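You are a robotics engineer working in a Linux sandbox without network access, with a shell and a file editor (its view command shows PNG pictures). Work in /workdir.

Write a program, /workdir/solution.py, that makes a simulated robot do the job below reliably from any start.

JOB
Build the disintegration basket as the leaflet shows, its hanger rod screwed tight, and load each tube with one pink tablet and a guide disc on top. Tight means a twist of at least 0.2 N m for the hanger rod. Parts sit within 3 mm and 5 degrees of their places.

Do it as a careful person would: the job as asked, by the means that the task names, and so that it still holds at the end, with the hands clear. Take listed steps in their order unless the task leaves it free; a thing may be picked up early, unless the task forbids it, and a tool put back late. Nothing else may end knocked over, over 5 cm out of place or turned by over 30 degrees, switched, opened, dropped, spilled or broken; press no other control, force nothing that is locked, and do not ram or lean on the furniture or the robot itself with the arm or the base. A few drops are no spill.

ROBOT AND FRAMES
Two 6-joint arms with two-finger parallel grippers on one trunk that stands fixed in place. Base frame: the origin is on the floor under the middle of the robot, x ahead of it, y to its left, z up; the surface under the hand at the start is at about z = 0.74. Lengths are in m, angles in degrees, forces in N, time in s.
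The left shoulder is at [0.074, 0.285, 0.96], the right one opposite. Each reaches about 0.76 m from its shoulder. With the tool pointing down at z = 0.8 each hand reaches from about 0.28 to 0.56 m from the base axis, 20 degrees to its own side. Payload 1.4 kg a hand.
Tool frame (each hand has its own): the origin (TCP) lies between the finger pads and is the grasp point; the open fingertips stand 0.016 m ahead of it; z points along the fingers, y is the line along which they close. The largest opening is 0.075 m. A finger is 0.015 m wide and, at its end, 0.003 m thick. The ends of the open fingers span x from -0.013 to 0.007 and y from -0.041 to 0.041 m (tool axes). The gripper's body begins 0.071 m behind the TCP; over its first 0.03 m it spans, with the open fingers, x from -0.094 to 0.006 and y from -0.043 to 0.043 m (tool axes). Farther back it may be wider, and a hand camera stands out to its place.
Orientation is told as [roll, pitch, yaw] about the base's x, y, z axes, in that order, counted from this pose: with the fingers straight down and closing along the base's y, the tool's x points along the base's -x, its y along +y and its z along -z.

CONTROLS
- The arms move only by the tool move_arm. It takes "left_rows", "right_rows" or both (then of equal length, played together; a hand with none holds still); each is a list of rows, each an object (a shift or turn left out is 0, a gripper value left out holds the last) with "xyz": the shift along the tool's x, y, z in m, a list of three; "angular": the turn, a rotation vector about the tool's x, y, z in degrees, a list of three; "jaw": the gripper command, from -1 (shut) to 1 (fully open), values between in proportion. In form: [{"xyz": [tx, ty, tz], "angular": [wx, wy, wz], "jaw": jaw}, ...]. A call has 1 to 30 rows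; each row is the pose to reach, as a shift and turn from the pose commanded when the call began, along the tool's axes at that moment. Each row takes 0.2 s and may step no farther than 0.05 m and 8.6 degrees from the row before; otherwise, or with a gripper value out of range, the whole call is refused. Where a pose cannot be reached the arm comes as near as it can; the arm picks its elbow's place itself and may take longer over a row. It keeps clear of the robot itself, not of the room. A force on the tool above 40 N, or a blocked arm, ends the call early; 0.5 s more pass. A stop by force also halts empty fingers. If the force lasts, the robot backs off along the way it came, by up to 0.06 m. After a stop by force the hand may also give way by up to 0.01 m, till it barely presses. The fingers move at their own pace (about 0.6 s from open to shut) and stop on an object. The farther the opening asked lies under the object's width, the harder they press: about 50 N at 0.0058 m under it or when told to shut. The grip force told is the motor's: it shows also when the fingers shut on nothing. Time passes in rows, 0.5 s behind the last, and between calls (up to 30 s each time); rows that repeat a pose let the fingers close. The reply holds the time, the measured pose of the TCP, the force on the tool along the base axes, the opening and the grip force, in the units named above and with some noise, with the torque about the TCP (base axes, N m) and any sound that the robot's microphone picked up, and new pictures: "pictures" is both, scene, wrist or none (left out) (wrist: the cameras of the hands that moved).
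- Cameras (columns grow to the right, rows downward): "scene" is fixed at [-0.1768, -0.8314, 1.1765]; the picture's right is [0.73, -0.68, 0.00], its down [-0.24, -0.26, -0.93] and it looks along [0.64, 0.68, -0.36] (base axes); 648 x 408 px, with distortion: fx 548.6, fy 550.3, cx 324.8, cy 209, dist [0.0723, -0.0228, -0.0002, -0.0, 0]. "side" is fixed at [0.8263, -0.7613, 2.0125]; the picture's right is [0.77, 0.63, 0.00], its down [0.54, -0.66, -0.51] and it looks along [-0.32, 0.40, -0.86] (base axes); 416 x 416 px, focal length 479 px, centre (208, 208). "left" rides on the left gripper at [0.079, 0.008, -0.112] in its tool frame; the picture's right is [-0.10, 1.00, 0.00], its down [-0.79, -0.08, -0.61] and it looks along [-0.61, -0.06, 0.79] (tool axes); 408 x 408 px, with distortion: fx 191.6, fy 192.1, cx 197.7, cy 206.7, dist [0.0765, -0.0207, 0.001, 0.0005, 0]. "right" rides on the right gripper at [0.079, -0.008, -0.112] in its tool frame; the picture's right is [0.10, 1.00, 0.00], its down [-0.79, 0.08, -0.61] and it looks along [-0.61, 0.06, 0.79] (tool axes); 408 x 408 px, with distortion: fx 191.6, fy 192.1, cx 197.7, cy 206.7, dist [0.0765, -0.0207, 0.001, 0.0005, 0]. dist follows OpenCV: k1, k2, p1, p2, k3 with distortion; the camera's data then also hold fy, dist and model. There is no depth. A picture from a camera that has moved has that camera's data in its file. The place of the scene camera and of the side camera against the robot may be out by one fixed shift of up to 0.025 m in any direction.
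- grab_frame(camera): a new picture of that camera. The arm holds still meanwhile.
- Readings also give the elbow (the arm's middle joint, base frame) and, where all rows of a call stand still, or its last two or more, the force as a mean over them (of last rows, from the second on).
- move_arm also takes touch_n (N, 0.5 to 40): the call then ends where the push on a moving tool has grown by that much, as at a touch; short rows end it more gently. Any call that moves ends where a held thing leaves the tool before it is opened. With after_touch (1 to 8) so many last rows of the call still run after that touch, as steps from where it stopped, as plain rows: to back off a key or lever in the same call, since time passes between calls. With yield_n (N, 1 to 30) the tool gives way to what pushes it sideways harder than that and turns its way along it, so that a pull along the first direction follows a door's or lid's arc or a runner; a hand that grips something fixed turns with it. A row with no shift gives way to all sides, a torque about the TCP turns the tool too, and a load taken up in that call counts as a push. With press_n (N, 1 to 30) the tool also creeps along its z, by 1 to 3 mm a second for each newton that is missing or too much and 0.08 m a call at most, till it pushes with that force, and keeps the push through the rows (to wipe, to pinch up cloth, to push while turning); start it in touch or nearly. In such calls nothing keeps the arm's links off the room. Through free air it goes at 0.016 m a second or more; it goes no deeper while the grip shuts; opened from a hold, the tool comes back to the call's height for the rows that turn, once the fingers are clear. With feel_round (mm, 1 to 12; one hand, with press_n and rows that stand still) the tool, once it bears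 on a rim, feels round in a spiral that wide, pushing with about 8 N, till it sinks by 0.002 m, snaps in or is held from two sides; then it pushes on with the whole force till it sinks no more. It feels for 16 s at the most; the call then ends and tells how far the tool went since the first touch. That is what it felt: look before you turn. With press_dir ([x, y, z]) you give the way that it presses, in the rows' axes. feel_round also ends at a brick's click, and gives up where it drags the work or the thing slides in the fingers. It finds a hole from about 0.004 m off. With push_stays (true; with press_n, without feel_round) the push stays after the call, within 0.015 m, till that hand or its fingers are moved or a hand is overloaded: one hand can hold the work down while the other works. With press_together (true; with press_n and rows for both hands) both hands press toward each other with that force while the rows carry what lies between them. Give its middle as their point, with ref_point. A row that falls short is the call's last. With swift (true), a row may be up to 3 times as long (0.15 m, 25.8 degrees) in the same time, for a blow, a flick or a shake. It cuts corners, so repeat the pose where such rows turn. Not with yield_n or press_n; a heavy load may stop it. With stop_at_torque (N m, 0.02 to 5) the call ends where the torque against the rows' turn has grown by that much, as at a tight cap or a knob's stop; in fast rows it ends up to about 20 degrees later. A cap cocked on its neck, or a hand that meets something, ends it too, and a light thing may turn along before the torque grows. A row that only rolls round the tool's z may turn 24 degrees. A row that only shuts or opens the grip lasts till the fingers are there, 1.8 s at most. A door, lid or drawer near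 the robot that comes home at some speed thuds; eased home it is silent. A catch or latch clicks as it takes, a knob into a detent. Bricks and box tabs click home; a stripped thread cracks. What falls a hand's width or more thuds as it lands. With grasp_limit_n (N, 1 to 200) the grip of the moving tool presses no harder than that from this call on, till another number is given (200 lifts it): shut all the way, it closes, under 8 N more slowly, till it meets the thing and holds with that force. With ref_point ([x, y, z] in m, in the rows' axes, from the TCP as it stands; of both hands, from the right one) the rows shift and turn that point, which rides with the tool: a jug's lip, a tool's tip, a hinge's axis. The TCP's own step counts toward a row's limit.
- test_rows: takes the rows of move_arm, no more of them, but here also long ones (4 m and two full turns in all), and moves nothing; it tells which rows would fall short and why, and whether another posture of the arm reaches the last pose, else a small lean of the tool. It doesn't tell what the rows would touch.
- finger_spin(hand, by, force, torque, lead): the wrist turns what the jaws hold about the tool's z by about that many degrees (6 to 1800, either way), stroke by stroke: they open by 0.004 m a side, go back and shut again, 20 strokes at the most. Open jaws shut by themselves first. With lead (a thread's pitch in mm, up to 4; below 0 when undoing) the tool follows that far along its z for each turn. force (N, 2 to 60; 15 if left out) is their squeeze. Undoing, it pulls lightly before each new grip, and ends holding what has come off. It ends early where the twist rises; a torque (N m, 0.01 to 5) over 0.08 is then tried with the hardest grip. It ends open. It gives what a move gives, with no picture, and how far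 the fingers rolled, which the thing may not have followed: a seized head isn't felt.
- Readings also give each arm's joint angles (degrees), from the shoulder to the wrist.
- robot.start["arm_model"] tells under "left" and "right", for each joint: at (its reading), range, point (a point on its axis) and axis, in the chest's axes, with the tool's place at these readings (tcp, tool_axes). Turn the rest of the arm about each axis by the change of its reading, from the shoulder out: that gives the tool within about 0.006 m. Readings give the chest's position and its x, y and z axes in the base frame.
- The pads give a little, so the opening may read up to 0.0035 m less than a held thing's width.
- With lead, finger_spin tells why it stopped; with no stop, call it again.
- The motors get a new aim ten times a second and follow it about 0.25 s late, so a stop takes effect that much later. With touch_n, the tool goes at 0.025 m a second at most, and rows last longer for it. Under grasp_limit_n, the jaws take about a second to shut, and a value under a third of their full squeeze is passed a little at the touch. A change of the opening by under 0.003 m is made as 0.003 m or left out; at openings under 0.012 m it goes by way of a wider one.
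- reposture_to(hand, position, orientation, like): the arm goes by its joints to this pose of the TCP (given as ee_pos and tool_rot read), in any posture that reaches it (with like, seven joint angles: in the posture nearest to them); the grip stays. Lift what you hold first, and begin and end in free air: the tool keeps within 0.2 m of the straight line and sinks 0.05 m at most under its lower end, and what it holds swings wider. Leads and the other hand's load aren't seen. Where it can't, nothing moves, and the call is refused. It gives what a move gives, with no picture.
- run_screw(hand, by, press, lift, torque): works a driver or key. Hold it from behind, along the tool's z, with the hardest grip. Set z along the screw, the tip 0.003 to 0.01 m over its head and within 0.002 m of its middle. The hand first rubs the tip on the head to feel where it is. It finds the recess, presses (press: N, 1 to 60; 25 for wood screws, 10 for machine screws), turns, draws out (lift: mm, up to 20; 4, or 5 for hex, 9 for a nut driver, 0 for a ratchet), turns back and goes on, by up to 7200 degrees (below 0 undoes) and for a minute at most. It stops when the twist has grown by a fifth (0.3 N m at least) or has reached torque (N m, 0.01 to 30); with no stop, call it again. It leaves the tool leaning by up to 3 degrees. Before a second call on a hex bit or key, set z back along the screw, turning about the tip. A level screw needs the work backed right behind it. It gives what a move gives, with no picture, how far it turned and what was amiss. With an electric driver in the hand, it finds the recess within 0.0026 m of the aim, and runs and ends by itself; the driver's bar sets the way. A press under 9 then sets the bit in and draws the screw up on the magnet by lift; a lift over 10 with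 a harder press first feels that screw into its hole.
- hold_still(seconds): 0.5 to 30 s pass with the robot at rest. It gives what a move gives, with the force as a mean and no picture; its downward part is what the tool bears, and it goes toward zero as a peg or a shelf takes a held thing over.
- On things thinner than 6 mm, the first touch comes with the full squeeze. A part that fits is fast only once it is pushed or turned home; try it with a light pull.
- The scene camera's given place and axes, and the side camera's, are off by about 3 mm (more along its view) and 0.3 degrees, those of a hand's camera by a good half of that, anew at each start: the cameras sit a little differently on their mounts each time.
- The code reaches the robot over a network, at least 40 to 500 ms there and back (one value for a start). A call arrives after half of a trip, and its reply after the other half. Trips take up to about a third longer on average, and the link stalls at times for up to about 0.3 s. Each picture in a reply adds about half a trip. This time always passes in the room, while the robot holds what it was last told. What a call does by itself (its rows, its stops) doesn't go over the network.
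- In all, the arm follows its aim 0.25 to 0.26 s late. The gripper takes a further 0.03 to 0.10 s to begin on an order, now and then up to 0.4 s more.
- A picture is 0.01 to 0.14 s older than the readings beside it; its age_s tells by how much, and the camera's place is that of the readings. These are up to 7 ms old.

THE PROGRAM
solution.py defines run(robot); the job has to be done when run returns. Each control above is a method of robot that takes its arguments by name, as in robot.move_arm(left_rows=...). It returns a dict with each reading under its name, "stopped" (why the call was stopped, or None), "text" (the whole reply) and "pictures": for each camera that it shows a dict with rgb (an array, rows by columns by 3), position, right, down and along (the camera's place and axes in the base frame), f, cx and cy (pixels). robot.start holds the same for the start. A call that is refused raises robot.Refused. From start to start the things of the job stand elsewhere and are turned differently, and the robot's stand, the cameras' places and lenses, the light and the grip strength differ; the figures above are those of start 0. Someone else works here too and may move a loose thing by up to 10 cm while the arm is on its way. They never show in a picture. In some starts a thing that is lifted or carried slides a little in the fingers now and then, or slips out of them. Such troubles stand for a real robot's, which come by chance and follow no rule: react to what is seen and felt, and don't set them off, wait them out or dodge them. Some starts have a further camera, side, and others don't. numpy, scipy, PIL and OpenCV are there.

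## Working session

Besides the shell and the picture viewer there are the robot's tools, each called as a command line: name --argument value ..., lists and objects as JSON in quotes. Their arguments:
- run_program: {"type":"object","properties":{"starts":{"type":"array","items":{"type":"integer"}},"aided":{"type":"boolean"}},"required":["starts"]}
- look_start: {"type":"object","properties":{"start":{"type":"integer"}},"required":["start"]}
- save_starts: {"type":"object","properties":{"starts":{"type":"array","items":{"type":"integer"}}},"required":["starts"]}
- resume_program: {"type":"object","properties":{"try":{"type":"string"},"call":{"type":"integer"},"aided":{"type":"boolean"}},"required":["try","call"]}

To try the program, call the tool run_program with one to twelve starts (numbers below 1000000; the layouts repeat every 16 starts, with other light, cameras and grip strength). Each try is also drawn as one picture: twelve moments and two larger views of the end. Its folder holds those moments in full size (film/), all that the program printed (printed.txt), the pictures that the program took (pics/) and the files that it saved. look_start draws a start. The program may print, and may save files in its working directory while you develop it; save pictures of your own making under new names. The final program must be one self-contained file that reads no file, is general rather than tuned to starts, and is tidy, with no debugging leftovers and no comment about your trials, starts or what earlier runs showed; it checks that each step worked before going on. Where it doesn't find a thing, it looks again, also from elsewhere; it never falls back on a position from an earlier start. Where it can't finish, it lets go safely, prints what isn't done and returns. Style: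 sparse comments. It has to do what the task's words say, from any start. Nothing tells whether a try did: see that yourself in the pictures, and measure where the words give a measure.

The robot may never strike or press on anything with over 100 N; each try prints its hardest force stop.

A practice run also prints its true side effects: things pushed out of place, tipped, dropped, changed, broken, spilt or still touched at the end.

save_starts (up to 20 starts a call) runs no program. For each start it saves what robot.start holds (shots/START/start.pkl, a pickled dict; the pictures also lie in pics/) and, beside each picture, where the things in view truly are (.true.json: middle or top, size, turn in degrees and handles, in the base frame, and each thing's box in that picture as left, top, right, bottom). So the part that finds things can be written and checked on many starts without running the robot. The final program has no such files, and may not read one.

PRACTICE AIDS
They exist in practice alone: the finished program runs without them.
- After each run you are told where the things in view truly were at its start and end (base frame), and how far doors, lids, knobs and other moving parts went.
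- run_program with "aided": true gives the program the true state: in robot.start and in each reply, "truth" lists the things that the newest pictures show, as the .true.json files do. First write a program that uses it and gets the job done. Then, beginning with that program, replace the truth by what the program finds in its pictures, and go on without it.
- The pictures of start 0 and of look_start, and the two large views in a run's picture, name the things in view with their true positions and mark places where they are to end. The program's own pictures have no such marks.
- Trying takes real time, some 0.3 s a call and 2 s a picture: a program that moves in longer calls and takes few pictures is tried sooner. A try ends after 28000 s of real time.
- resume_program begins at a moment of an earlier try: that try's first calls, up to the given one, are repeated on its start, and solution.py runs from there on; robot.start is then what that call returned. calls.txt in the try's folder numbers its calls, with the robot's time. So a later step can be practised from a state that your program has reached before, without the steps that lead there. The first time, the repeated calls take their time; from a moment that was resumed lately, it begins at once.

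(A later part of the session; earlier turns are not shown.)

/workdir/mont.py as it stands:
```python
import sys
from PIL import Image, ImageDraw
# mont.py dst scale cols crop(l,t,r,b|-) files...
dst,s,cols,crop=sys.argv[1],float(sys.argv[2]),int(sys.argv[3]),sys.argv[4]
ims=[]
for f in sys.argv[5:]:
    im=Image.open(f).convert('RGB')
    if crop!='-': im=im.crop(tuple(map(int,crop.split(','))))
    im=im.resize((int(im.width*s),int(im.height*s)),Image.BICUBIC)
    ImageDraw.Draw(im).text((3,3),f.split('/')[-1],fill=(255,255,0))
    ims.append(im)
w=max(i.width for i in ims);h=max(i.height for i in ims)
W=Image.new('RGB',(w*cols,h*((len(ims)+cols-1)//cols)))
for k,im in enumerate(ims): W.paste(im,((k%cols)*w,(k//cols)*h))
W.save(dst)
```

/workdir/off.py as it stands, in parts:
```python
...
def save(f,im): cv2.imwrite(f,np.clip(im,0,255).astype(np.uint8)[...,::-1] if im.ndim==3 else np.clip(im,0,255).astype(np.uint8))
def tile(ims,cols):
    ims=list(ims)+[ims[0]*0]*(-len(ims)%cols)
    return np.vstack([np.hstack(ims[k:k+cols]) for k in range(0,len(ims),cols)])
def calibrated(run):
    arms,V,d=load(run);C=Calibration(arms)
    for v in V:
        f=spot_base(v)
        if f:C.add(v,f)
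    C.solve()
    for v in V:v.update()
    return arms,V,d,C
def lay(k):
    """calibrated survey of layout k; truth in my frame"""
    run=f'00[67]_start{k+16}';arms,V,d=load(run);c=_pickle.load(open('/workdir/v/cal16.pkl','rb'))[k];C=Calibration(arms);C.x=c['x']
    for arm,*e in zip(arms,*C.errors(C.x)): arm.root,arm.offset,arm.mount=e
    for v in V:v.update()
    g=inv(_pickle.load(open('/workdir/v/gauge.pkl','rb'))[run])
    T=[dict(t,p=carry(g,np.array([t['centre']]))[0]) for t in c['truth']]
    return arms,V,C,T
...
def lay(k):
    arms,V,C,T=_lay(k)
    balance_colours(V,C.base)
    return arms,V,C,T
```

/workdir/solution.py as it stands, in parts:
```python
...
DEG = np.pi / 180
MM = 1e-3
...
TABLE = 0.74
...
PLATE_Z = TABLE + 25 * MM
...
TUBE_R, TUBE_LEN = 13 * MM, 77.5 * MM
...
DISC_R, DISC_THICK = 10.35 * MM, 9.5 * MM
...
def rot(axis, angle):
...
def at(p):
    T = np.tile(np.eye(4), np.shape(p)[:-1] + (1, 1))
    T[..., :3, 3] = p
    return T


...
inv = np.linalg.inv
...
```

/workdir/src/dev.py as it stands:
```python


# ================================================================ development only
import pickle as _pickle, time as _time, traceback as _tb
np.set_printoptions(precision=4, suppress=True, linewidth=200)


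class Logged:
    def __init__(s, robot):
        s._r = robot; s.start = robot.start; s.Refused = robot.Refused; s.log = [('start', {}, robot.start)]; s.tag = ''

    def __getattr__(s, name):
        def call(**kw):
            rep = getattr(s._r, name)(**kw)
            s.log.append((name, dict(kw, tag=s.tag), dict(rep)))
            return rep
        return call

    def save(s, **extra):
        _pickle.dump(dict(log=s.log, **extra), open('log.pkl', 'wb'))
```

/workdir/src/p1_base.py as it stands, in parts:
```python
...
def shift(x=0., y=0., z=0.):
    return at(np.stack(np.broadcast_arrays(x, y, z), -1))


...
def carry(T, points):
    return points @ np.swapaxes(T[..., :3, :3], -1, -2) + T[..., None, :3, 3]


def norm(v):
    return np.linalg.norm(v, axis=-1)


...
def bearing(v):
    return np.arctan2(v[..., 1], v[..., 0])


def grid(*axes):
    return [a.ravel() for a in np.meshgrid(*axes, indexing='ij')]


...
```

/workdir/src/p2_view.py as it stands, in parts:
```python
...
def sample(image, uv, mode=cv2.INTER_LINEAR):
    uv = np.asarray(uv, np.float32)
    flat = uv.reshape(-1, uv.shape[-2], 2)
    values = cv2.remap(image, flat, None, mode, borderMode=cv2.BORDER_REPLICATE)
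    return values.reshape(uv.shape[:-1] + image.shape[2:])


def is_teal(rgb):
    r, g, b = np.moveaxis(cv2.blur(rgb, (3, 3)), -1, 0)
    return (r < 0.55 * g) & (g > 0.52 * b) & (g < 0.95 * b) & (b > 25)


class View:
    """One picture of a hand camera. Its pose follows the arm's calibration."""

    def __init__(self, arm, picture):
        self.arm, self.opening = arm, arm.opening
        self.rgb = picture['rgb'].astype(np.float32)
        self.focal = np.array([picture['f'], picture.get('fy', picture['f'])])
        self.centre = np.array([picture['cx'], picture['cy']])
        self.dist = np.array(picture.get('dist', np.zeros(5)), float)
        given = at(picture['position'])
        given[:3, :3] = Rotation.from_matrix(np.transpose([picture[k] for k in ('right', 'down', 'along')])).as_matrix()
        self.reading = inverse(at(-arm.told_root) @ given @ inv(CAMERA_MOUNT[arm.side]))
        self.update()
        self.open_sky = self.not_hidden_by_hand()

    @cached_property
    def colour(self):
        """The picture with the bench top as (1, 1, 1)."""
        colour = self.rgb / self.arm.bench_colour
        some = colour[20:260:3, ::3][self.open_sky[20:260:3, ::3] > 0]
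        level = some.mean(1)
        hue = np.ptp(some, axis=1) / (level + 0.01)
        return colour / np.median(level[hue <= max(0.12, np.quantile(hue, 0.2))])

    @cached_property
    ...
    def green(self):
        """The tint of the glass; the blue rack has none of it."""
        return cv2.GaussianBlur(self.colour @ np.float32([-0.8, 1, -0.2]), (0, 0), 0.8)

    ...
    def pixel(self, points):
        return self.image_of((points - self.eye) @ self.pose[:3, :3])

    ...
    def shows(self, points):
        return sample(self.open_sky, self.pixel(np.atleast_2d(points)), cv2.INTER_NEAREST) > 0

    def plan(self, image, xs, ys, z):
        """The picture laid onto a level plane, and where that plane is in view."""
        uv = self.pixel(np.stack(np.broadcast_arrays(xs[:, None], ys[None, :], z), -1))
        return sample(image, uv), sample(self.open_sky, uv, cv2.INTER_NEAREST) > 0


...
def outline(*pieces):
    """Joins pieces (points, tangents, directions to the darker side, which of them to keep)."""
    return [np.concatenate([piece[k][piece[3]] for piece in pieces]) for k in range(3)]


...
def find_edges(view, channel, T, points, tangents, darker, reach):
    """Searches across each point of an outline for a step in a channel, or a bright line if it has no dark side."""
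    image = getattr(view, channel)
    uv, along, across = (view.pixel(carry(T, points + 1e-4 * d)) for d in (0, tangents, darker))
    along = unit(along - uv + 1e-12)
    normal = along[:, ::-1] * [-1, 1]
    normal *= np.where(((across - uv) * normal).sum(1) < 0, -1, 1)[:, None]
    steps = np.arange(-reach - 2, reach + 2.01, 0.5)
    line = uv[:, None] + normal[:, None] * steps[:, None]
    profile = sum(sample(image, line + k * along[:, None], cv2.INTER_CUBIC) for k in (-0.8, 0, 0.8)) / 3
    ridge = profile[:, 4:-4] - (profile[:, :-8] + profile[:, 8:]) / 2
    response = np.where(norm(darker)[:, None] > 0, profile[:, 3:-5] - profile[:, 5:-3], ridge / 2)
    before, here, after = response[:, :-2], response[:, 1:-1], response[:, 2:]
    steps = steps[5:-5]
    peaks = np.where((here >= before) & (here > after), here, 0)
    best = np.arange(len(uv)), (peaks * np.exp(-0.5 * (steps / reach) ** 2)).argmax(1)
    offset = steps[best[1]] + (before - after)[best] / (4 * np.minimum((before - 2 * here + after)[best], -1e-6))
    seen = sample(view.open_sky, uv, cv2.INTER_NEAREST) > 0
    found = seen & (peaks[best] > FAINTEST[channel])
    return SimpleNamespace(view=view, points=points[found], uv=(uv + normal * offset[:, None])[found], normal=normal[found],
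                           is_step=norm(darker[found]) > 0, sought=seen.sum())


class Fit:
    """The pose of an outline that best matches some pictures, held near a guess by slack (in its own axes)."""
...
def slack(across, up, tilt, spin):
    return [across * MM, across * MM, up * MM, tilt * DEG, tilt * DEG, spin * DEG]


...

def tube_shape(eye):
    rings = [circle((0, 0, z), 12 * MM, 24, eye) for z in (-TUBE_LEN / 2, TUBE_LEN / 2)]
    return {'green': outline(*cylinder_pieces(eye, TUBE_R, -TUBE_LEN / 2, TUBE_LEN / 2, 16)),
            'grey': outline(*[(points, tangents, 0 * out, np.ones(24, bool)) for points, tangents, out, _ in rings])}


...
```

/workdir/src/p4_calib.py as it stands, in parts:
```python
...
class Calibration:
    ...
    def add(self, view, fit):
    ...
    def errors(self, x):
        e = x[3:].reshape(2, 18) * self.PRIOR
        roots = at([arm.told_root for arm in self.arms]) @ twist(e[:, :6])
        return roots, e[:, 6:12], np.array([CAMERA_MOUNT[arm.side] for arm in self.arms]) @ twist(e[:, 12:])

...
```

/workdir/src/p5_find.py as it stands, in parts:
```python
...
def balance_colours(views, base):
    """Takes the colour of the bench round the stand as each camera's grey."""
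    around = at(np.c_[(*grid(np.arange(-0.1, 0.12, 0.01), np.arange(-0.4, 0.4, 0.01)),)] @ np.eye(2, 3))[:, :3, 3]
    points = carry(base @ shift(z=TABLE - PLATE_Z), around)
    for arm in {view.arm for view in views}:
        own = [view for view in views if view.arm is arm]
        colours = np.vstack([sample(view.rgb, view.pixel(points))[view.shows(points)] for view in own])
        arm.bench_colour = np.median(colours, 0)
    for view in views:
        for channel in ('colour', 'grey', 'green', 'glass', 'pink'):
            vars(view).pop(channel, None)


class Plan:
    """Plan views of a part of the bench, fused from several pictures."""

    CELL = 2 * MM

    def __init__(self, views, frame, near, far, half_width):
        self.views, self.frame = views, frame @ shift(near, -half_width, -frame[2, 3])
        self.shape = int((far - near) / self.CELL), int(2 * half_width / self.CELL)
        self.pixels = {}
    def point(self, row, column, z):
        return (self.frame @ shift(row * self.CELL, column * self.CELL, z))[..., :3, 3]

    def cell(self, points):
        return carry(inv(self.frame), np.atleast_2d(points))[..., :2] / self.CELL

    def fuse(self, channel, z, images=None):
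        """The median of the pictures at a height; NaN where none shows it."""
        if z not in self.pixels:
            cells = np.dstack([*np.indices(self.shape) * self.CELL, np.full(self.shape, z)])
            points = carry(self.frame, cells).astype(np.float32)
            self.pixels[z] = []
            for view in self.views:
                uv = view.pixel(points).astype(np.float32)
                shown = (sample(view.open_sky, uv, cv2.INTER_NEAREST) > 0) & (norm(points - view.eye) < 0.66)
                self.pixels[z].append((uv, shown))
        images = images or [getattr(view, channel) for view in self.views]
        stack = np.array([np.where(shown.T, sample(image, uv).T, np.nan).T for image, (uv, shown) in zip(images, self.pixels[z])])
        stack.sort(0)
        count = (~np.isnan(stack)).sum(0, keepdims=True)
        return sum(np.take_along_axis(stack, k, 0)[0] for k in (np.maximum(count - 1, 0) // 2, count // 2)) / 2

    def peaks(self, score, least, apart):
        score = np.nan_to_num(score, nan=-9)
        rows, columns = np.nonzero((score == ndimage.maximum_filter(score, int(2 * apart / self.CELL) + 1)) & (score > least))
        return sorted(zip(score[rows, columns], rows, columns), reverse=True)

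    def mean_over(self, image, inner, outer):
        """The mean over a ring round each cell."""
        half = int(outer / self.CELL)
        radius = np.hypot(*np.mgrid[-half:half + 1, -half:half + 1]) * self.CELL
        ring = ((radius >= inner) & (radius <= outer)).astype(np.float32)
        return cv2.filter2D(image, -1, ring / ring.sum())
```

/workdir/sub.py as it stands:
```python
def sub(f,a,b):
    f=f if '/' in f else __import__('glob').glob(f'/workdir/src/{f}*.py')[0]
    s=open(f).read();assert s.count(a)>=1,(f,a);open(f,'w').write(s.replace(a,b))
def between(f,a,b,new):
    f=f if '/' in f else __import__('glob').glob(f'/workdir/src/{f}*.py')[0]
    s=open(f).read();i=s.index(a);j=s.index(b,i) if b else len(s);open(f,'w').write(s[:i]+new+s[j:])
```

View /workdir/v/a.png

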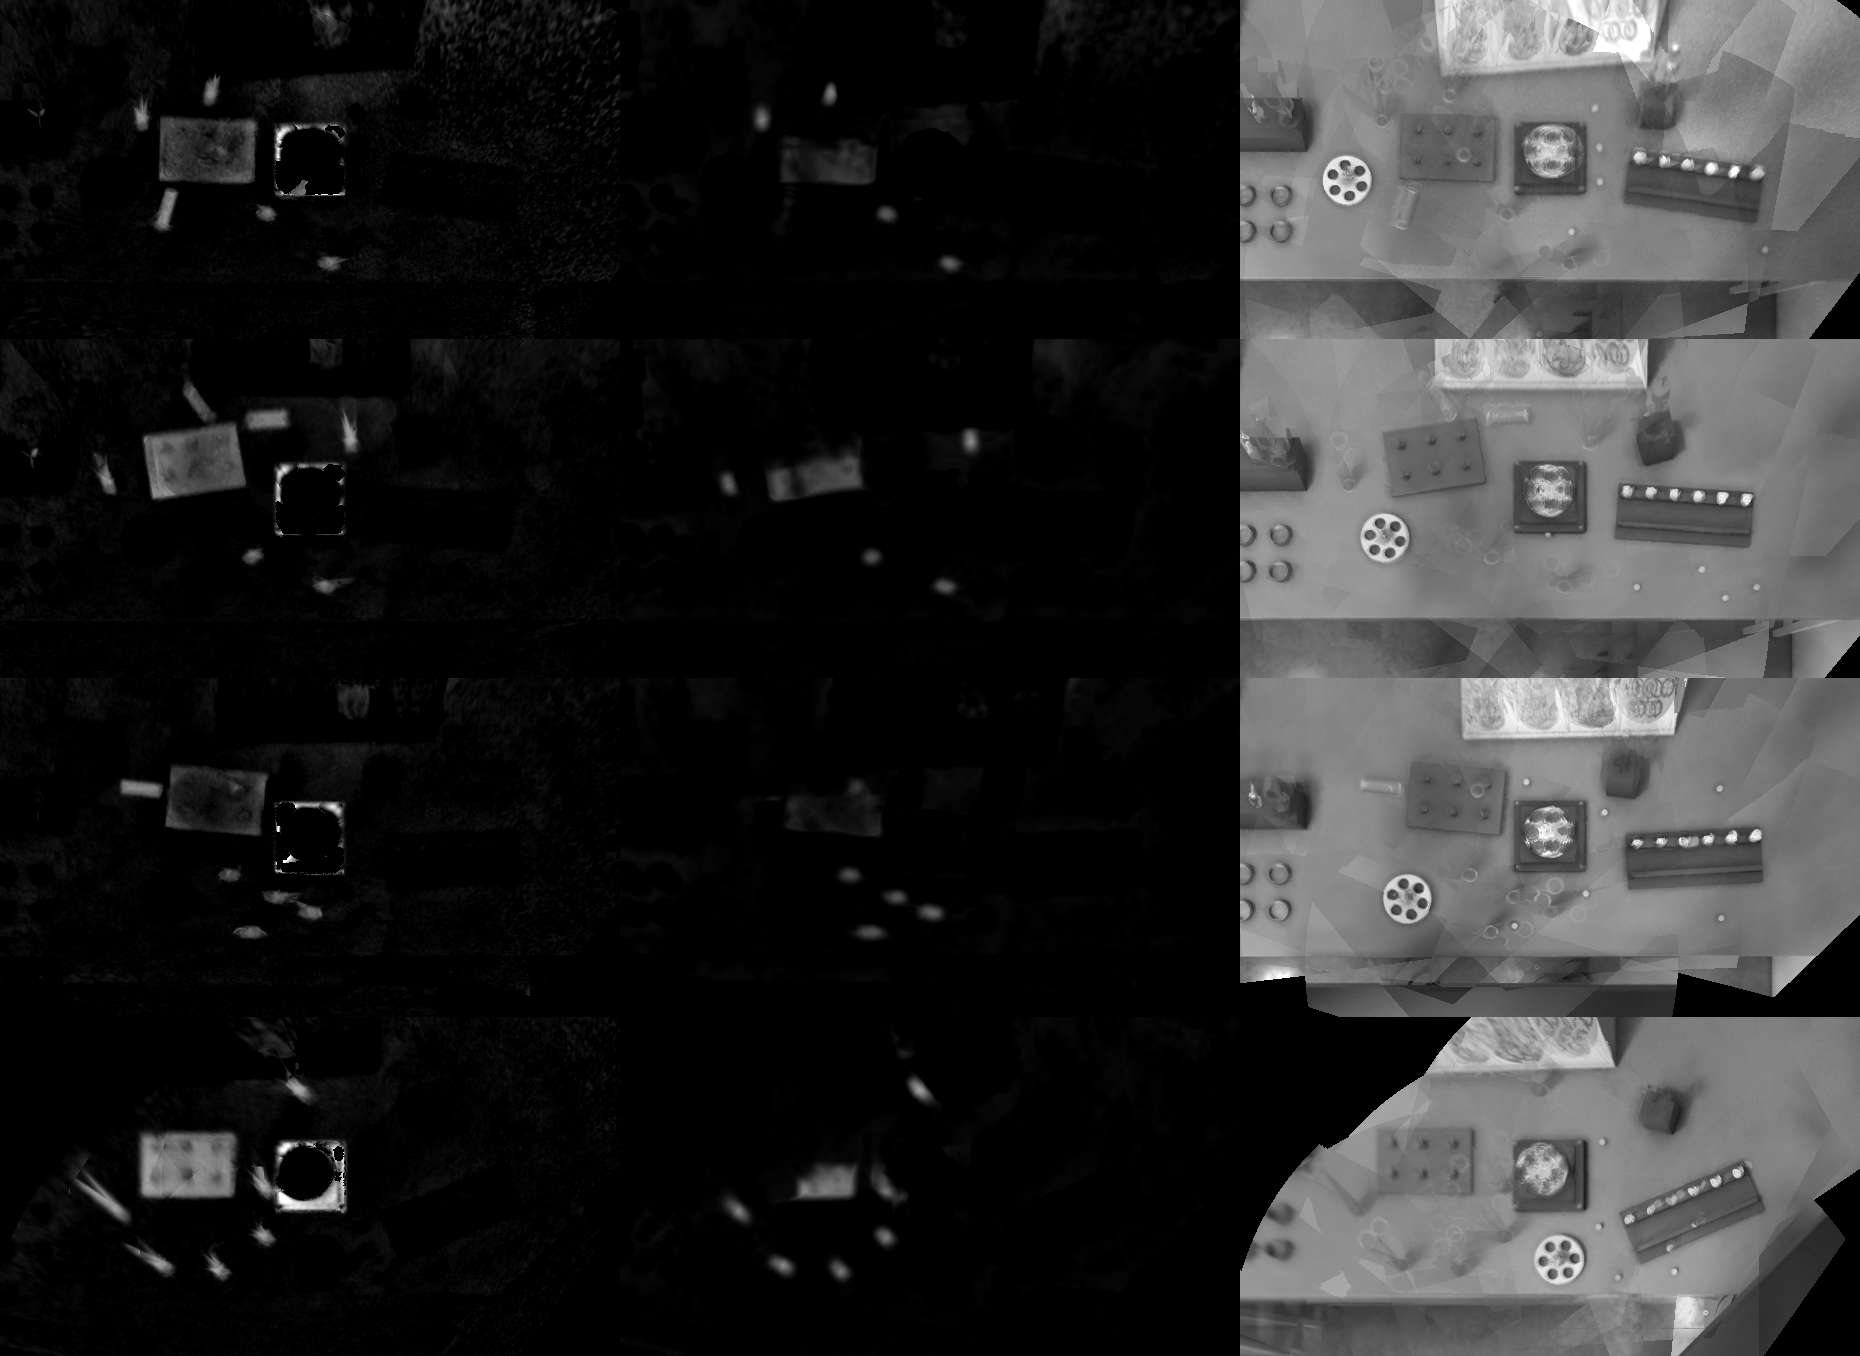

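```bash
cd /workdir && cat > e.py <<'E'
from sub import *
between('p2','''        """The tint of the glass; the blue''','''    @cached_property
    def pink''','''        """The tint of the glass: on grey it looks green, on the blue rack pale. NaN where it cannot be told."""
        colour = cv2.GaussianBlur(self.colour, (0, 0), 0.8)
        green = colour @ np.float32([-0.5, 1, -0.5])
        blue = cv2.morphologyEx(is_blue(colour).astype(np.uint8), cv2.MORPH_CLOSE, np.ones((25, 25), np.uint8))
        unclear = cv2.dilate(blue | is_teal(self.colour), np.ones((7, 7), np.uint8)) > 0
        level = np.clip(128 + 400 * np.where(unclear, 0, green), 0, 255).astype(np.uint8)
        green = np.where(unclear, np.nan, green - (cv2.medianBlur(level, 91) - np.float32(127.5)) / 400)
        rack = cv2.erode(blue, np.ones((5, 5), np.uint8)) > 0
        if rack.any():
            pale = colour[rack, 0] / (colour[rack, 2] + 0.01)
            green[rack] = 0.3 * (pale - np.median(pale))
        return green

''')
between('p2','def is_teal','class View','''def is_teal(rgb):
    r, g, b = np.moveaxis(cv2.blur(rgb, (3, 3)), -1, 0)
    return (r < 0.6 * g) & (g > 0.52 * b) & (g < 1.05 * b) & (b > 0.2 * np.median(b))


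def is_blue(colour):
    return (colour[..., 2] > 1.45 * colour[..., 1]) & (colour[..., 2] > 0.8)


''')
sub('p2','''    ridge = profile''','''    known = ~np.isnan(profile[:, len(steps) // 2])
    ridge = profile''')
sub('p2','''    before, here, after = response''','''    response = np.nan_to_num(response)
    before, here, after = response''')
sub('p2','seen = sample(view.open_sky, uv, cv2.INTER_NEAREST) > 0\n    found','seen = known & (sample(view.open_sky, uv, cv2.INTER_NEAREST) > 0)\n    found')
sub('p5',"'green', 'glass', ","'green', ")
between('p5','    around = at(','    for arm in','''    u, v = grid(np.arange(-0.1, 0.12, 0.01), np.arange(-0.4, 0.4, 0.01))
    points = carry(base, np.c_[u, v, 0 * u + TABLE - PLATE_Z])
''')
sub('p5','np.where(shown.T, sample(image, uv).T, np.nan).T for','np.where(shown, sample(image, uv), np.nan) for')
sub('p5','''    def fuse(self, channel, z, images=None):
        """The median of the pictures at a height; NaN where none shows it."""''','''    def fuse(self, channel, z):
        """The median of the pictures at a height, of a channel or a function of the view; NaN where none shows it."""''')
sub('p5','images or [getattr(view, channel) for view in self.views]','[channel(view) if callable(channel) else getattr(view, channel) for view in self.views]')
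E
python e.py
cat > t12.py <<'E'
exec(open('off.py').read())
ims=[]
for k in (0,5,12,15,7,2):
  arms,V,C,T=lay(k)
  t0=_time.time()
  P=Plan(V,C.base,-.28,.3,.5)
  a=[np.nan_to_num(P.fuse('green',z)) for z in (.753,.78,.806)]
  s=np.minimum.reduce([P.mean_over(x,0,.009) for x in a])
  print(_time.time()-t0,[round(float(ndimage.maximum_filter(s,9)[tuple(P.cell(t['p'])[0].astype(int))]),3) for t in T if 'tube' in t['name']])
  ims+=[x[::-1,::-1][:,:350] for x in (a[0]*1500,s*1500)]
save('v/a.png',tile(ims,4))
E
python t12.py
```

```text
0.9087502956390381 [0.065, 0.059, 0.051, 0.064, 0.011, 0.108]
0.6947290897369385 [0.051, 0.009, 0.072, 0.005, 0.059, 0.057]
0.734149694442749 [0.002, 0.054, 0.05, 0.049, 0.068, 0.045]
0.686112642288208 [0.06, 0.062, 0.071, 0.061, 0.062, 0.059]
0.69516921043396 [0.061, 0.085, 0.081, 0.067, 0.074, 0.061]
0.709376335144043 [0.056, 0.052, 0.032, 0.025, 0.062, 0.066]
```

View /workdir/v/a.png

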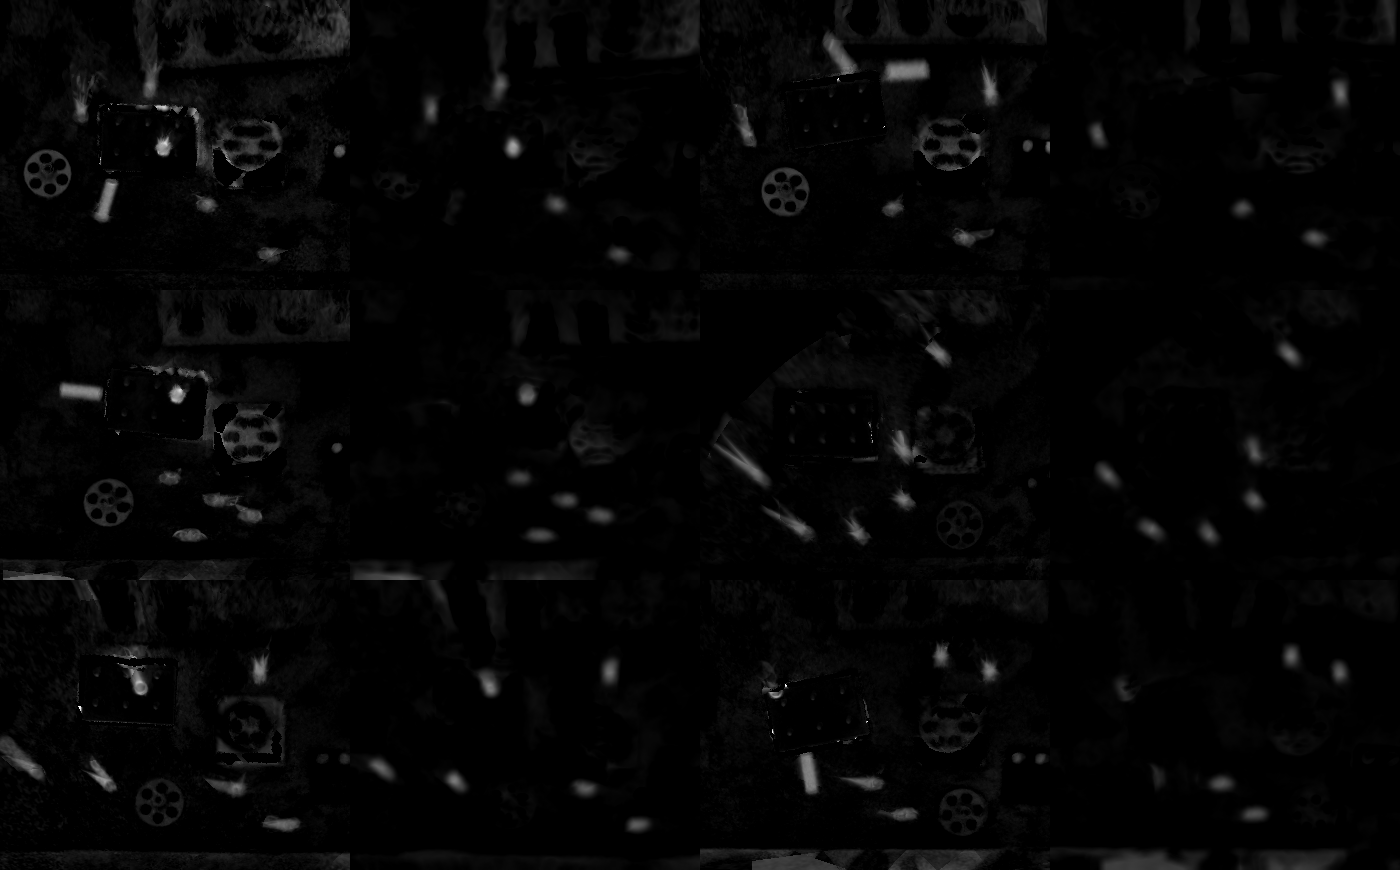

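```bash
cd /workdir && cat >> src/p5_find.py <<'E'


def lying(place, direction):
    return at(place) @ rot(Z, direction) @ rot(Y, np.pi / 2)


def best_views(views, place, most=6):
    return sorted((view for view in views if view.shows(place)[0]), key=lambda view: norm(view.eye - place))[:most]


def distinct(fits, least, apart):
    """The good fits, best first, without those that repeat a better one."""
    kept = []
    for fit in sorted(fits, key=lambda fit: -fit.quality):
        if fit.quality > least and all(norm((fit.place - other.place)[:2]) > apart for other in kept):
            kept.append(fit)
    return kept


def find_tubes(plan):
    layers = [np.nan_to_num(plan.fuse('green', TABLE + z)) for z in (0.013, 0.04, 0.066)]
    upright = np.minimum.reduce([plan.mean_over(layer, 0, 9 * MM) for layer in layers])
    guesses = [(at(plan.point(row, column, TABLE + TUBE_LEN / 2 + 2 * MM)), slack(15, 4, 0.5, 0.01))
               for _, row, column in plan.peaks(upright, 0.018, 0.015)[:24]]
    low = plan.mean_over(layers[0], 0, 7 * MM)
    turns = np.arange(0, 180, 10) * DEG

    def moved(along, across, turn):
        row, column = carry(rot(Z, turn), np.array([[along, across, 0]]))[0, :2] / plan.CELL
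        return cv2.warpAffine(low, np.array([[1, 0, -column], [0, 1, -row]]), low.shape[::-1])

    flat = np.array([np.minimum.reduce([moved(along, 0, turn) for along in (-0.029, -0.01, 0.01, 0.029)])
                     - sum(np.maximum(moved(0, across, turn), 0) for across in (-0.024, 0.024)) / 2 for turn in turns])
    for _, row, column in plan.peaks(flat.max(0), 0.018, 0.02)[:12]:
        direction = bearing(plan.frame[:3, 0]) + turns[flat[:, row, column].argmax()]
        guesses.append((lying(plan.point(row, column, TABLE + TUBE_R), direction), np.array([2, 10, 10, 140, 30, 0.1]) * MM))
    fits = [Fit(best_views(plan.views, guess[:3, 3]), tube_shape, guess, room, (6, 4, 3, 2, 1.5))
            for guess, room in guesses if best_views(plan.views, guess[:3, 3])]
    return distinct(fits, 0.2, 0.024)


def find_tablets(plan):
    pink = np.fmax.reduce([plan.fuse('pink', TABLE + z) for z in (0.004, 0.011, 0.018)])
    pink = np.nan_to_num(pink)
    score = plan.mean_over(pink, 0, 4 * MM) - plan.mean_over(np.maximum(pink, 0), 14 * MM, 18 * MM)
    fits = []
    for _, row, column in plan.peaks(score, 0.1, 0.008)[:20]:
        place = plan.point(row, column, TABLE + 0.006)
        if best_views(plan.views, place):
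            fits.append(Fit(best_views(plan.views, place), tablet_shape, at(place), slack(10, 6, 1, 0.01), (5, 3, 2, 1.5)))
    return distinct(fits, 0.2, 0.008)


def find_discs(plan):
    fits = []
    for z in (TABLE + 0.0235, TABLE + DISC_THICK):
        grey = np.nan_to_num(plan.fuse('grey', z), nan=1)
        brightest = cv2.dilate(plan.mean_over(grey, 0, 3 * MM), ring_of(20 * MM, 23 * MM, plan.CELL).astype(np.uint8))
        for _, row, column in plan.peaks(plan.mean_over(grey, 0, 9 * MM) - brightest, 0.15, 0.012)[:14]:
            place = plan.point(row, column, z - DISC_THICK / 2)
            if best_views(plan.views, place):
                fits.append(Fit(best_views(plan.views, place), disc_shape, at(place), slack(6, 1.5, 0.5, 0.01), (3, 2, 1.5)))
    return distinct(fits, 0.2, 0.018)
E
cat > e.py <<'E'
from sub import *
between('p5','''        half = int(outer / self.CELL)''','''        return cv2.filter2D''','''        ring = ring_of(inner, outer, self.CELL)
''')
sub('p5','class Plan:','''def ring_of(inner, outer, cell):
    half = int(outer / cell)
    radius = np.hypot(*np.mgrid[-half:half + 1, -half:half + 1]) * cell
    return ((radius >= inner) & (radius <= outer)).astype(np.float32)


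class Plan:''')
E
python e.py
cat > t13.py <<'E'
exec(open('off.py').read())
name=sys.argv[1];ks=list(map(int,sys.argv[2:])) or range(16)
for k in ks:
  arms,V,C,T=lay(k)
  t0=_time.time()
  P=Plan(V,C.base,-.36,.3,.62)
  F=globals()['find_'+name+'s'](P);s=''
  TT=[t for t in T if name in t['name']];hit=set()
  for f in F:
    d=[norm(t['p']-f.place) for t in TT];j=int(np.argmin(d))
    if d[j]<.015: hit.add(j);s+=f' {f.quality:.2f}({d[j]*1e3:.0f})'
    else: 
      p=carry(inv(C.base),f.place[None])[0];s+=f' [{f.quality:.2f} {p[0]*1e3:.0f},{p[1]*1e3:.0f},{f.place[2]*1e3:.0f}]' if f.quality>float(os.environ.get('Q',.3)) else ''
  print(k,f'{_time.time()-t0:.1f}s',s,'MISS' if len(hit)<len(TT) else '',[TT[j]['centre'] for j in range(len(TT)) if j not in hit] or '')
E
python t13.py tube
```

```text
0 2.4s  0.70(1) 0.69(2) 0.69(1) 0.68(1) 0.67(2) 0.67(2)  
1 1.7s  0.79(2) 0.71(2) 0.70(2) 0.70(2) 0.69(1) 0.68(1)  
2 1.7s  0.74(3) 0.67(3) 0.65(1) 0.64(2) 0.63(2) 0.57(3)  
3 2.0s  0.80(1) 0.79(2) 0.79(0) 0.71(3) 0.70(1) 0.59(4)  
4 1.5s  0.69(2) 0.66(2) 0.60(3) 0.59(2) 0.56(2) 0.55(2)  
5 1.9s  0.80(1) 0.77(2) 0.74(3) 0.72(2) 0.72(2) 0.71(2)  
6 1.5s  0.78(2) 0.78(2) 0.76(2) 0.72(1) 0.70(1) 0.67(1) [0.33 -330,305,753]  
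7 1.6s  0.70(2) 0.66(2) 0.65(1) 0.64(5) 0.58(1) 0.46(3)  
8 1.7s  0.75(1) 0.69(2) 0.66(2) 0.64(0) 0.60(0) MISS [[0.346, 0.042, 0.779]]
9 1.6s  0.78(2) 0.75(3) 0.73(4) 0.73(0) 0.70(3) 0.56(4)  
10 1.7s  0.80(0) 0.80(1) 0.77(1) 0.75(1) 0.72(2) 0.68(3) [0.33 -277,354,753] [0.30 -277,322,753]  
11 1.8s  0.73(1) 0.71(2) 0.71(1) 0.67(1) 0.63(2) 0.62(2) [0.32 -331,382,753]  
12 2.9s  0.82(1) 0.77(0) 0.75(1) 0.71(0) 0.70(1) 0.51(3)  
13 2.3s  0.74(1) 0.66(1) 0.64(1) 0.64(1) 0.62(1) 0.61(0)  
14 2.4s  0.74(3) 0.73(2) 0.72(3) 0.71(1) 0.70(2) 0.66(3)  
15 2.0s  0.65(1) 0.65(2) 0.60(1) 0.57(2) 0.54(1) 0.45(2)  
```

```bash
cd /workdir && cat > e.py <<'E'
from sub import *
between('p5','''    guesses = [(at(plan.point(row, column, TABLE + TUBE_LEN''','''    low = plan''','''    top = np.nan_to_num(plan.fuse('grey', TABLE + TUBE_LEN), nan=1)
    rim = plan.mean_over(top, 10.5 * MM, 13.5 * MM) - np.maximum(plan.mean_over(top, 5 * MM, 8 * MM), plan.mean_over(top, 16 * MM, 19 * MM))
    peaks = plan.peaks(upright, 0.018, 0.015)[:20] + plan.peaks(rim * (upright > 0.02), 0.04, 0.015)[:10]
    guesses = [(at(plan.point(row, column, TABLE + TUBE_LEN / 2 + 2 * MM)), slack(15, 4, 0.5, 0.01)) for _, row, column in peaks]
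''')
E
python e.py; python t13.py tube 7 8 12 15; python t13.py tablet; python t13.py disc
```

```text
7 2.9s  0.70(2) 0.66(2) 0.65(5) 0.65(1) 0.58(1) 0.46(3)  
8 3.4s  0.75(1) 0.69(2) 0.66(2) 0.64(1) 0.64(0) 0.60(0)  
12 3.8s  0.82(1) 0.77(0) 0.75(1) 0.71(0) 0.70(1) 0.51(3)  
15 2.8s  0.65(1) 0.65(2) 0.61(1) 0.57(2) 0.54(1) 0.45(2)  
0 1.4s  [1.00 103,-92,742] 0.96(3) 0.93(1) 0.88(1) 0.88(2) 0.66(1) [0.40 206,156,751]  
1 1.2s  0.92(1) [0.92 -108,-308,750] 0.92(1) 0.91(1) 0.89(0) 0.88(0) [0.36 259,148,745] [0.32 253,165,745]  
2 1.3s  1.00(1) 0.93(1) 0.93(1) 0.91(1) 0.90(1) 0.82(1) [0.41 264,166,754]  
3 1.4s  0.92(2) 0.90(2) 0.89(4) 0.89(2) 0.86(2) 0.84(3)  
4 1.8s  0.94(2) 0.83(0) 0.80(1) 0.74(2) 0.70(1) 0.68(3) [0.41 232,-12,764] [0.36 289,80,738]  
5 1.4s  1.00(0) 0.99(1) 0.99(1) 0.99(1) 0.71(1) [0.71 236,171,765] [0.64 164,-195,743]  
6 1.5s  0.98(1) 0.97(0) 0.94(1) 0.94(1) 0.93(1) 0.93(1) [0.65 237,161,765] [0.37 283,163,752]  
7 1.6s  0.73(2) 0.64(2) 0.63(1) 0.56(3) [0.54 203,235,768] [0.49 -60,-428,738] 0.49(10) [0.41 225,162,752] [0.39 209,256,755] [0.35 -146,221,751] [0.34 233,280,745] [0.34 -117,150,752] [0.32 -60,-376,753]  
8 1.3s  0.99(0) 0.96(1) 0.96(2) 0.95(1) 0.95(1) 0.91(1) [0.33 94,606,744] [0.31 -20,37,763]  
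9 1.3s  0.99(0) 0.97(2) 0.95(1) 0.95(1) [0.92 -179,-43,744] 0.38(2)  
10 1.1s  0.99(1) [0.94 12,-141,743] 0.92(0) 0.88(1) 0.87(1) 0.82(1) [0.34 216,219,748]  
11 1.4s  1.00(0) 0.98(0) [0.95 -169,87,744] 0.92(1) 0.89(1) 0.88(1) [0.35 22,37,762] [0.31 -21,-36,766]  
12 1.3s  1.00(1) 0.96(1) 0.94(1) [0.94 97,-343,740] 0.93(1) 0.73(1) [0.31 261,13,740]  
13 1.5s  [1.00 86,-95,744] 1.00(0) 0.98(1) 0.92(1) 0.92(1) 0.77(1) [0.64 229,131,765] [0.54 312,121,729] [0.43 269,135,744] [0.40 268,45,749] [0.39 246,30,756] [0.35 317,40,730] [0.33 281,91,747]  
14 1.4s  0.94(0) 0.92(1) 0.91(1) 0.90(1) 0.89(1) [0.86 2,-287,743]  
15 1.3s  0.96(1) 0.91(1) [0.89 -100,-295,758] 0.83(1) 0.81(1) 0.77(1) [0.34 239,139,762] [0.31 275,171,757]  
0 1.2s  0.90(3) [0.87 -39,-408,757] 0.85(3) 0.84(3) 0.84(3) 0.84(3) [0.47 79,577,759] [0.43 99,-90,742] [0.34 295,-62,761] [0.31 19,-97,743]  
1 1.0s  0.96(2) 0.96(2) 0.95(2) [0.92 -9,-385,757] 0.92(2) 0.92(2) [0.32 -278,450,745] [0.31 -75,-239,746]  
2 0.9s  0.99(2) 0.97(2) 0.95(2) 0.95(2) 0.94(3) [0.90 -66,-365,757]  
3 0.9s  0.96(2) 0.96(2) 0.95(2) 0.93(2) 0.92(1) 0.90(2) [0.59 -151,608,761] [0.37 -146,539,743]  
4 0.9s  0.94(3) 0.94(3) 0.93(3) 0.93(3) 0.92(3) 0.87(3)  
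5 0.9s  1.00(2) [0.98 -12,-387,757] 0.97(3) 0.97(2) 0.96(2) 0.96(2) [0.61 80,586,757]  
6 1.0s  0.97(2) 0.96(2) 0.96(2) 0.96(2) 0.96(2) 0.94(2) [0.41 102,609,745]  
7 1.1s  0.68(2) 0.64(14) 0.62(15) [0.60 -60,-378,746] 0.58(1) 0.48(15) [0.46 86,616,747] [0.42 292,41,761]  
8 1.2s  0.99(2) 0.98(2) 0.96(2) 0.95(2) 0.94(3) [0.90 -28,-343,757] [0.61 -118,294,743] [0.57 -130,372,743] [0.54 75,587,760] [0.39 93,599,744] [0.35 -164,347,758]  
9 1.0s  0.99(2) 0.98(2) 0.98(2) 0.98(2) [0.96 -58,-405,758] 0.95(2) [0.48 72,581,759]  
10 1.1s  0.99(1) 0.98(2) [0.98 -70,-370,758] 0.96(1) 0.94(2) 0.93(2) [0.70 -146,611,741] [0.50 -178,161,743] [0.36 159,-131,746]  
11 1.0s  [0.94 -92,-408,757] 0.93(2) 0.92(2) 0.88(2) 0.87(2) 0.77(2) [0.45 89,596,744]  
12 1.1s  [1.00 -7,-404,757] 0.99(3) 0.97(3) 0.96(3) 0.94(3) 0.91(3) [0.59 -148,537,743] [0.54 -147,606,745] [0.34 70,583,761] [0.31 -36,-3,746]  
13 1.0s  0.91(1) 0.91(1) [0.86 -112,-402,757] 0.79(2) 0.74(2) 0.72(2) [0.62 -137,299,743] [0.50 78,610,757] [0.39 190,622,759]  
14 1.0s  0.96(2) 0.95(2) 0.94(2) 0.94(2) 0.93(2) [0.89 -60,-376,757] [0.38 -94,-249,746]  
15 1.1s  0.90(2) 0.87(1) 0.85(1) 0.84(1) [0.81 -0,-378,758] 0.75(1) [0.34 -104,-294,756]  
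```

```bash
cd /workdir && cat > t12.py <<'E'
exec(open('off.py').read())
ims=[]
for k in range(16):
  arms,V,C,T=lay(k)
  P=Plan(V,C.base,-.36,.34,.66)
  c=np.dstack([P.fuse(lambda v:v.colour[...,i].copy(),.744) for i in range(3)])
  g=c.mean(2);known=~np.isnan(g);g=np.nan_to_num(g,nan=1);c=np.nan_to_num(c,nan=1)
  bg=cv2.medianBlur(np.clip(g*100,0,255).astype(np.uint8),181)/100
  r=g/bg
  im=np.dstack([r*110]*3)
  im[r<.8]*=[1.8,.6,.6];im[r>1.25]*=[.6,1.2,.6];im[is_blue(c)]=(0,0,255);im[c[...,2]<.86*c[...,1]]=(120,120,0);im[~known]=0
  ims.append(cv2.resize(im[::-1,::-1].astype(np.float32),None,fx=.7,fy=.7,interpolation=cv2.INTER_AREA))
save('v/a.png',tile(ims,4))
E
python t12.py
```

```text
(no output)
```

View /workdir/v/a.png

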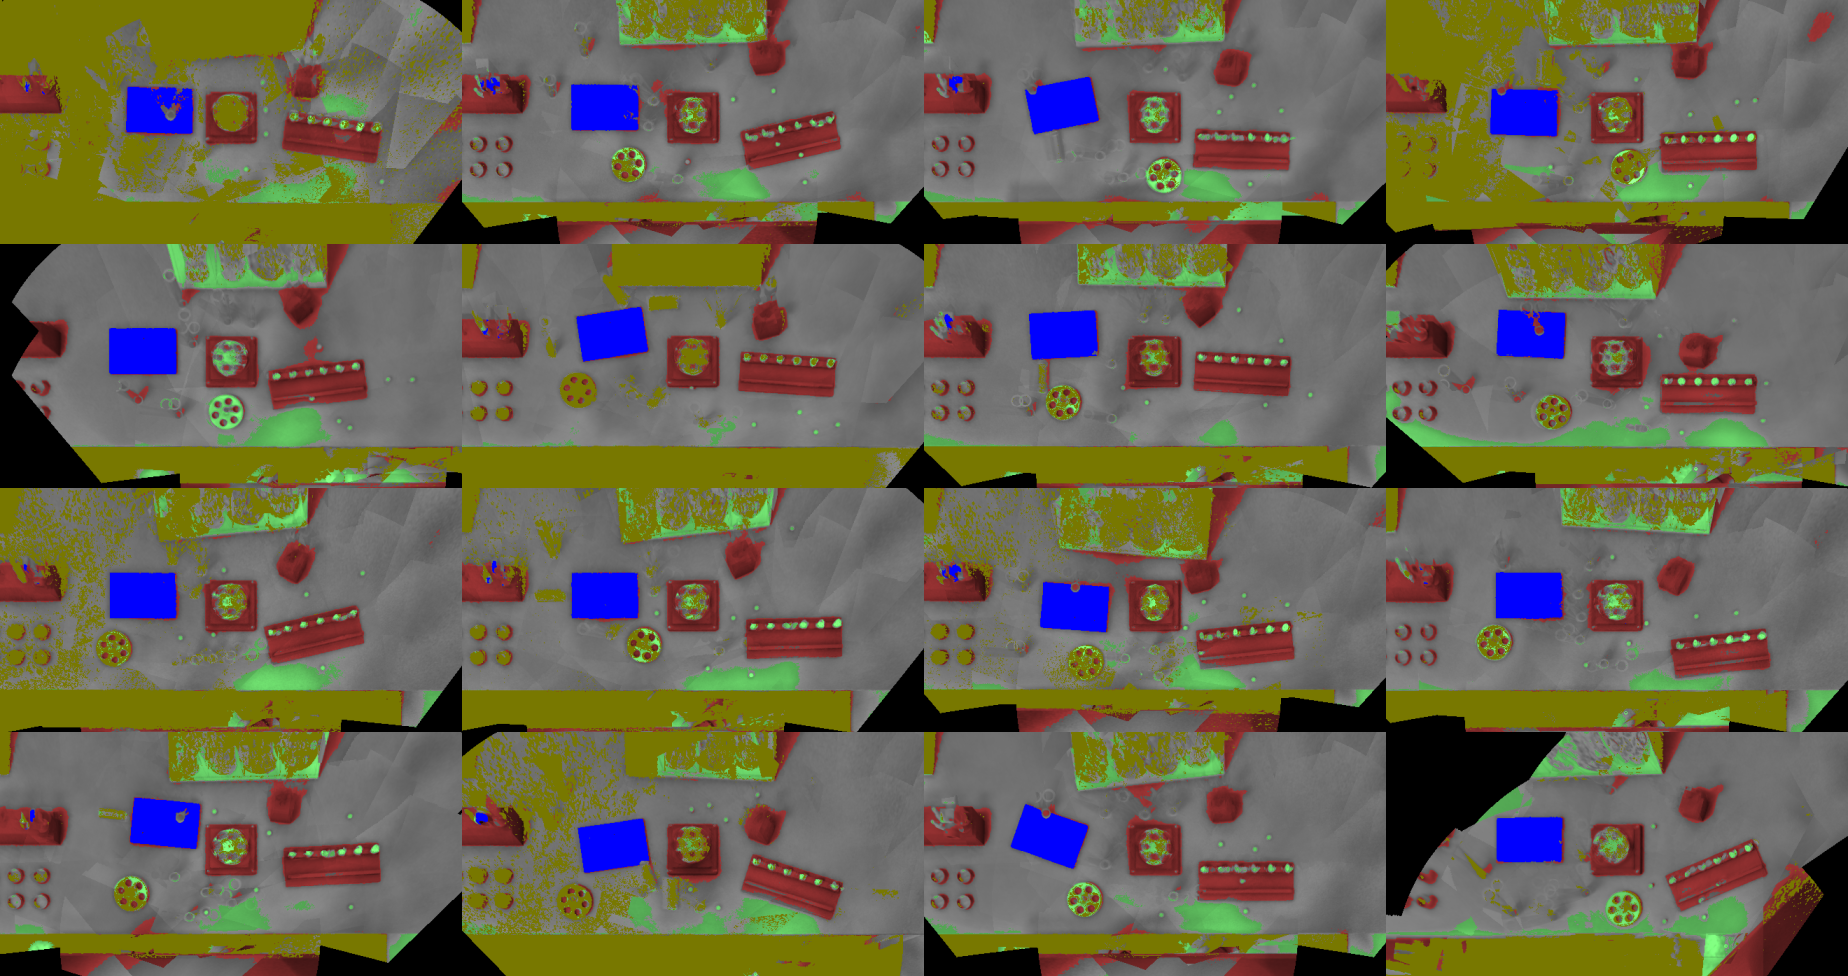

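```bash
cd /workdir && cat > e.py <<'E'
from sub import *
between('p2','''        colour = self.rgb / self.arm.bench_colour''','''    @cached_property
    def grey''','''        some = cv2.blur(self.rgb, (3, 3))[20:260:3, ::3][self.open_sky[20:260:3, ::3] > 0] + 0.01
        relative = some / self.arm.bench_colour
        hue = np.ptp(relative, axis=1) / relative.mean(1)
        return self.rgb / np.median(some[hue <= max(0.15, np.quantile(hue, 0.2))], 0)

''')
sub('p5','''        arm.bench_colour = np.median(colours, 0)''','''        dull = np.ptp(colours, axis=1) < 0.35 * colours.max(1)
        arm.bench_colour = np.median(colours[dull], 0)''')
sub('p2','def tube_shape','''def box_shape(size):
    """The silhouette of a dark box."""
    def shape(eye):
        half, pieces = np.array(size) / 2, []
        for axis, a, b in itertools.product(range(3), (-1, 1), (-1, 1)):
            i, j = (axis + 1) % 3, (axis + 2) % 3
            points = np.zeros((min(int(size[axis] / 0.005), 16), 3))
            points[:, axis] = np.linspace(-0.88, 0.88, len(points)) * half[axis]
            points[:, i], points[:, j] = a * half[i], b * half[j]
            inward = 0 * points - a * np.eye(3)[i] - b * np.eye(3)[j]
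            on_outline = (a * eye[i] > half[i]) != (b * eye[j] > half[j])
            pieces.append((points, 0 * points + np.eye(3)[axis], inward, np.full(len(points), on_outline)))
        return {'grey': outline(*pieces)}
    return shape


def tube_shape''')
sub('p5','''    def mean_over''','''    def rectangle(self, image, length, width, turns, band=0.012):
        """Where a rectangle stands out most above its border: the score and its pose on the bench."""
        half = int((np.hypot(length, width) / 2 + band) / self.CELL)
        u, v = np.mgrid[-half:half + 1, -half:half + 1] * self.CELL
        best = (-np.inf, 0, 0, 0)
        for turn in turns:
            out = np.maximum(abs(u * np.cos(turn) + v * np.sin(turn)) - length / 2, abs(v * np.cos(turn) - u * np.sin(turn)) - width / 2)
            inside, border = out < 0, (out > 0) & (out < band)
            scores = cv2.filter2D(image, -1, np.float32(inside / inside.sum() - border / border.sum()))
            _, score, _, (column, row) = cv2.minMaxLoc(scores)
            best = max(best, (score, row, column, turn))
        return best[0], at(self.point(best[1], best[2], TABLE)) @ rot(Z, bearing(self.frame[:3, 0]) + best[3])

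    def mean_over''')
E
python e.py
cat > t14.py <<'E'
exec(open('off.py').read())
for run in ('008_start26','008_start22','008_start17'):
  arms,V,d,C=calibrated(run);balance_colours(V,C.base)
  P=Plan([v for v in V if v.tag=='survey'],C.base,-.23,.3,.62)
  g=np.nan_to_num(P.fuse('grey',.744),nan=1)
  s,R=P.rectangle(-np.clip(g,.5,1),.272,.108,np.arange(0,180,3)*DEG)
  def scan(T,size,sl,n=14):
    size=list(size)
    for it in range(2):
      for ax in range(3):
        best=[]
        for dlt in np.arange(-4,4.1,1)*MM:
          sz=list(size);sz[ax]+=dlt
          if sz[2]<=.001: continue
          G=T.copy();G[2,3]=TABLE+sz[2]/2
          f=Fit(best_views(V,G[:3,3],n),box_shape(sz),G,sl,(3,2,1.5));best.append((f.quality,sz,f.pose))
        q,size,T=max(best,key=lambda b:b[0])
    return round(q,2),np.array(size)*1e3,T[:3,3]
  print(run,s,scan(R,(.272,.108,.006),slack(5,1,.1,3)))
  g2=np.maximum(g,np.nan_to_num(P.fuse('grey',.775),nan=1))
  for M,r in((R,.15),(C.base,.1)):
    I=np.indices(P.shape).transpose(1,2,0);L=carry(inv(M),P.point(I[...,0],I[...,1],0.));g2[(abs(L[...,0])<r)&(abs(L[...,1])<.08)]=1
  g2[:,int(.7/.002):]=1
  s,H=P.rectangle(-np.clip(g2,.5,1),.056,.056,np.arange(0,90,6)*DEG)
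  H=Fit(best_views(V,H[:3,3]),box_shape((.06,.06,.04)),H@shift(z=.02),slack(10,1,.1,15),(6,4,3,2)).pose
  print(s,scan(H,(.06,.06,.04),slack(5,1,.1,8)))
  # rod side slabs
  ims=[]
  for v in best_views(V,H[:3,3]+[0,0,.08],4):
    uv=v.pixel(H[:3,3]+[0,0,.06]).astype(int);im=np.pad(v.colour,((70,70),(70,70),(0,0)))[uv[1]:uv[1]+140,uv[0]:uv[0]+140]
    ims.append(cv2.resize(im*120,None,fx=3,fy=3,interpolation=cv2.INTER_CUBIC))
  save(f'v/r{run[-2:]}.png',tile(ims,4))
E
python t14.py; python mont.py v/a.png 1 1 - v/r26.png v/r22.png
```

```text
008_start26 0.2257508635520935 (np.float64(0.88), array([270., 110.,   3.]), array([ 0.3417, -0.2694,  0.7419]))
0.19085364043712616 (np.float64(0.28), array([58., 55., 44.]), array([ 0.7462, -0.229 ,  0.7604]))
008_start22 0.2609485685825348 (np.float64(0.54), array([273., 103.,   4.]), array([ 0.4468, -0.2108,  0.7418]))
0.16897600889205933 (np.float64(0.24), array([60., 60., 34.]), array([ 0.6571, -0.1082,  0.7568]))
008_start17 0.24335244297981262 (np.float64(0.86), array([271., 109.,   3.]), array([ 0.3773, -0.291 ,  0.7411]))
0.14344704151153564 (np.float64(0.85), array([61., 60., 40.]), array([ 0.602 , -0.2167,  0.7589]))
```

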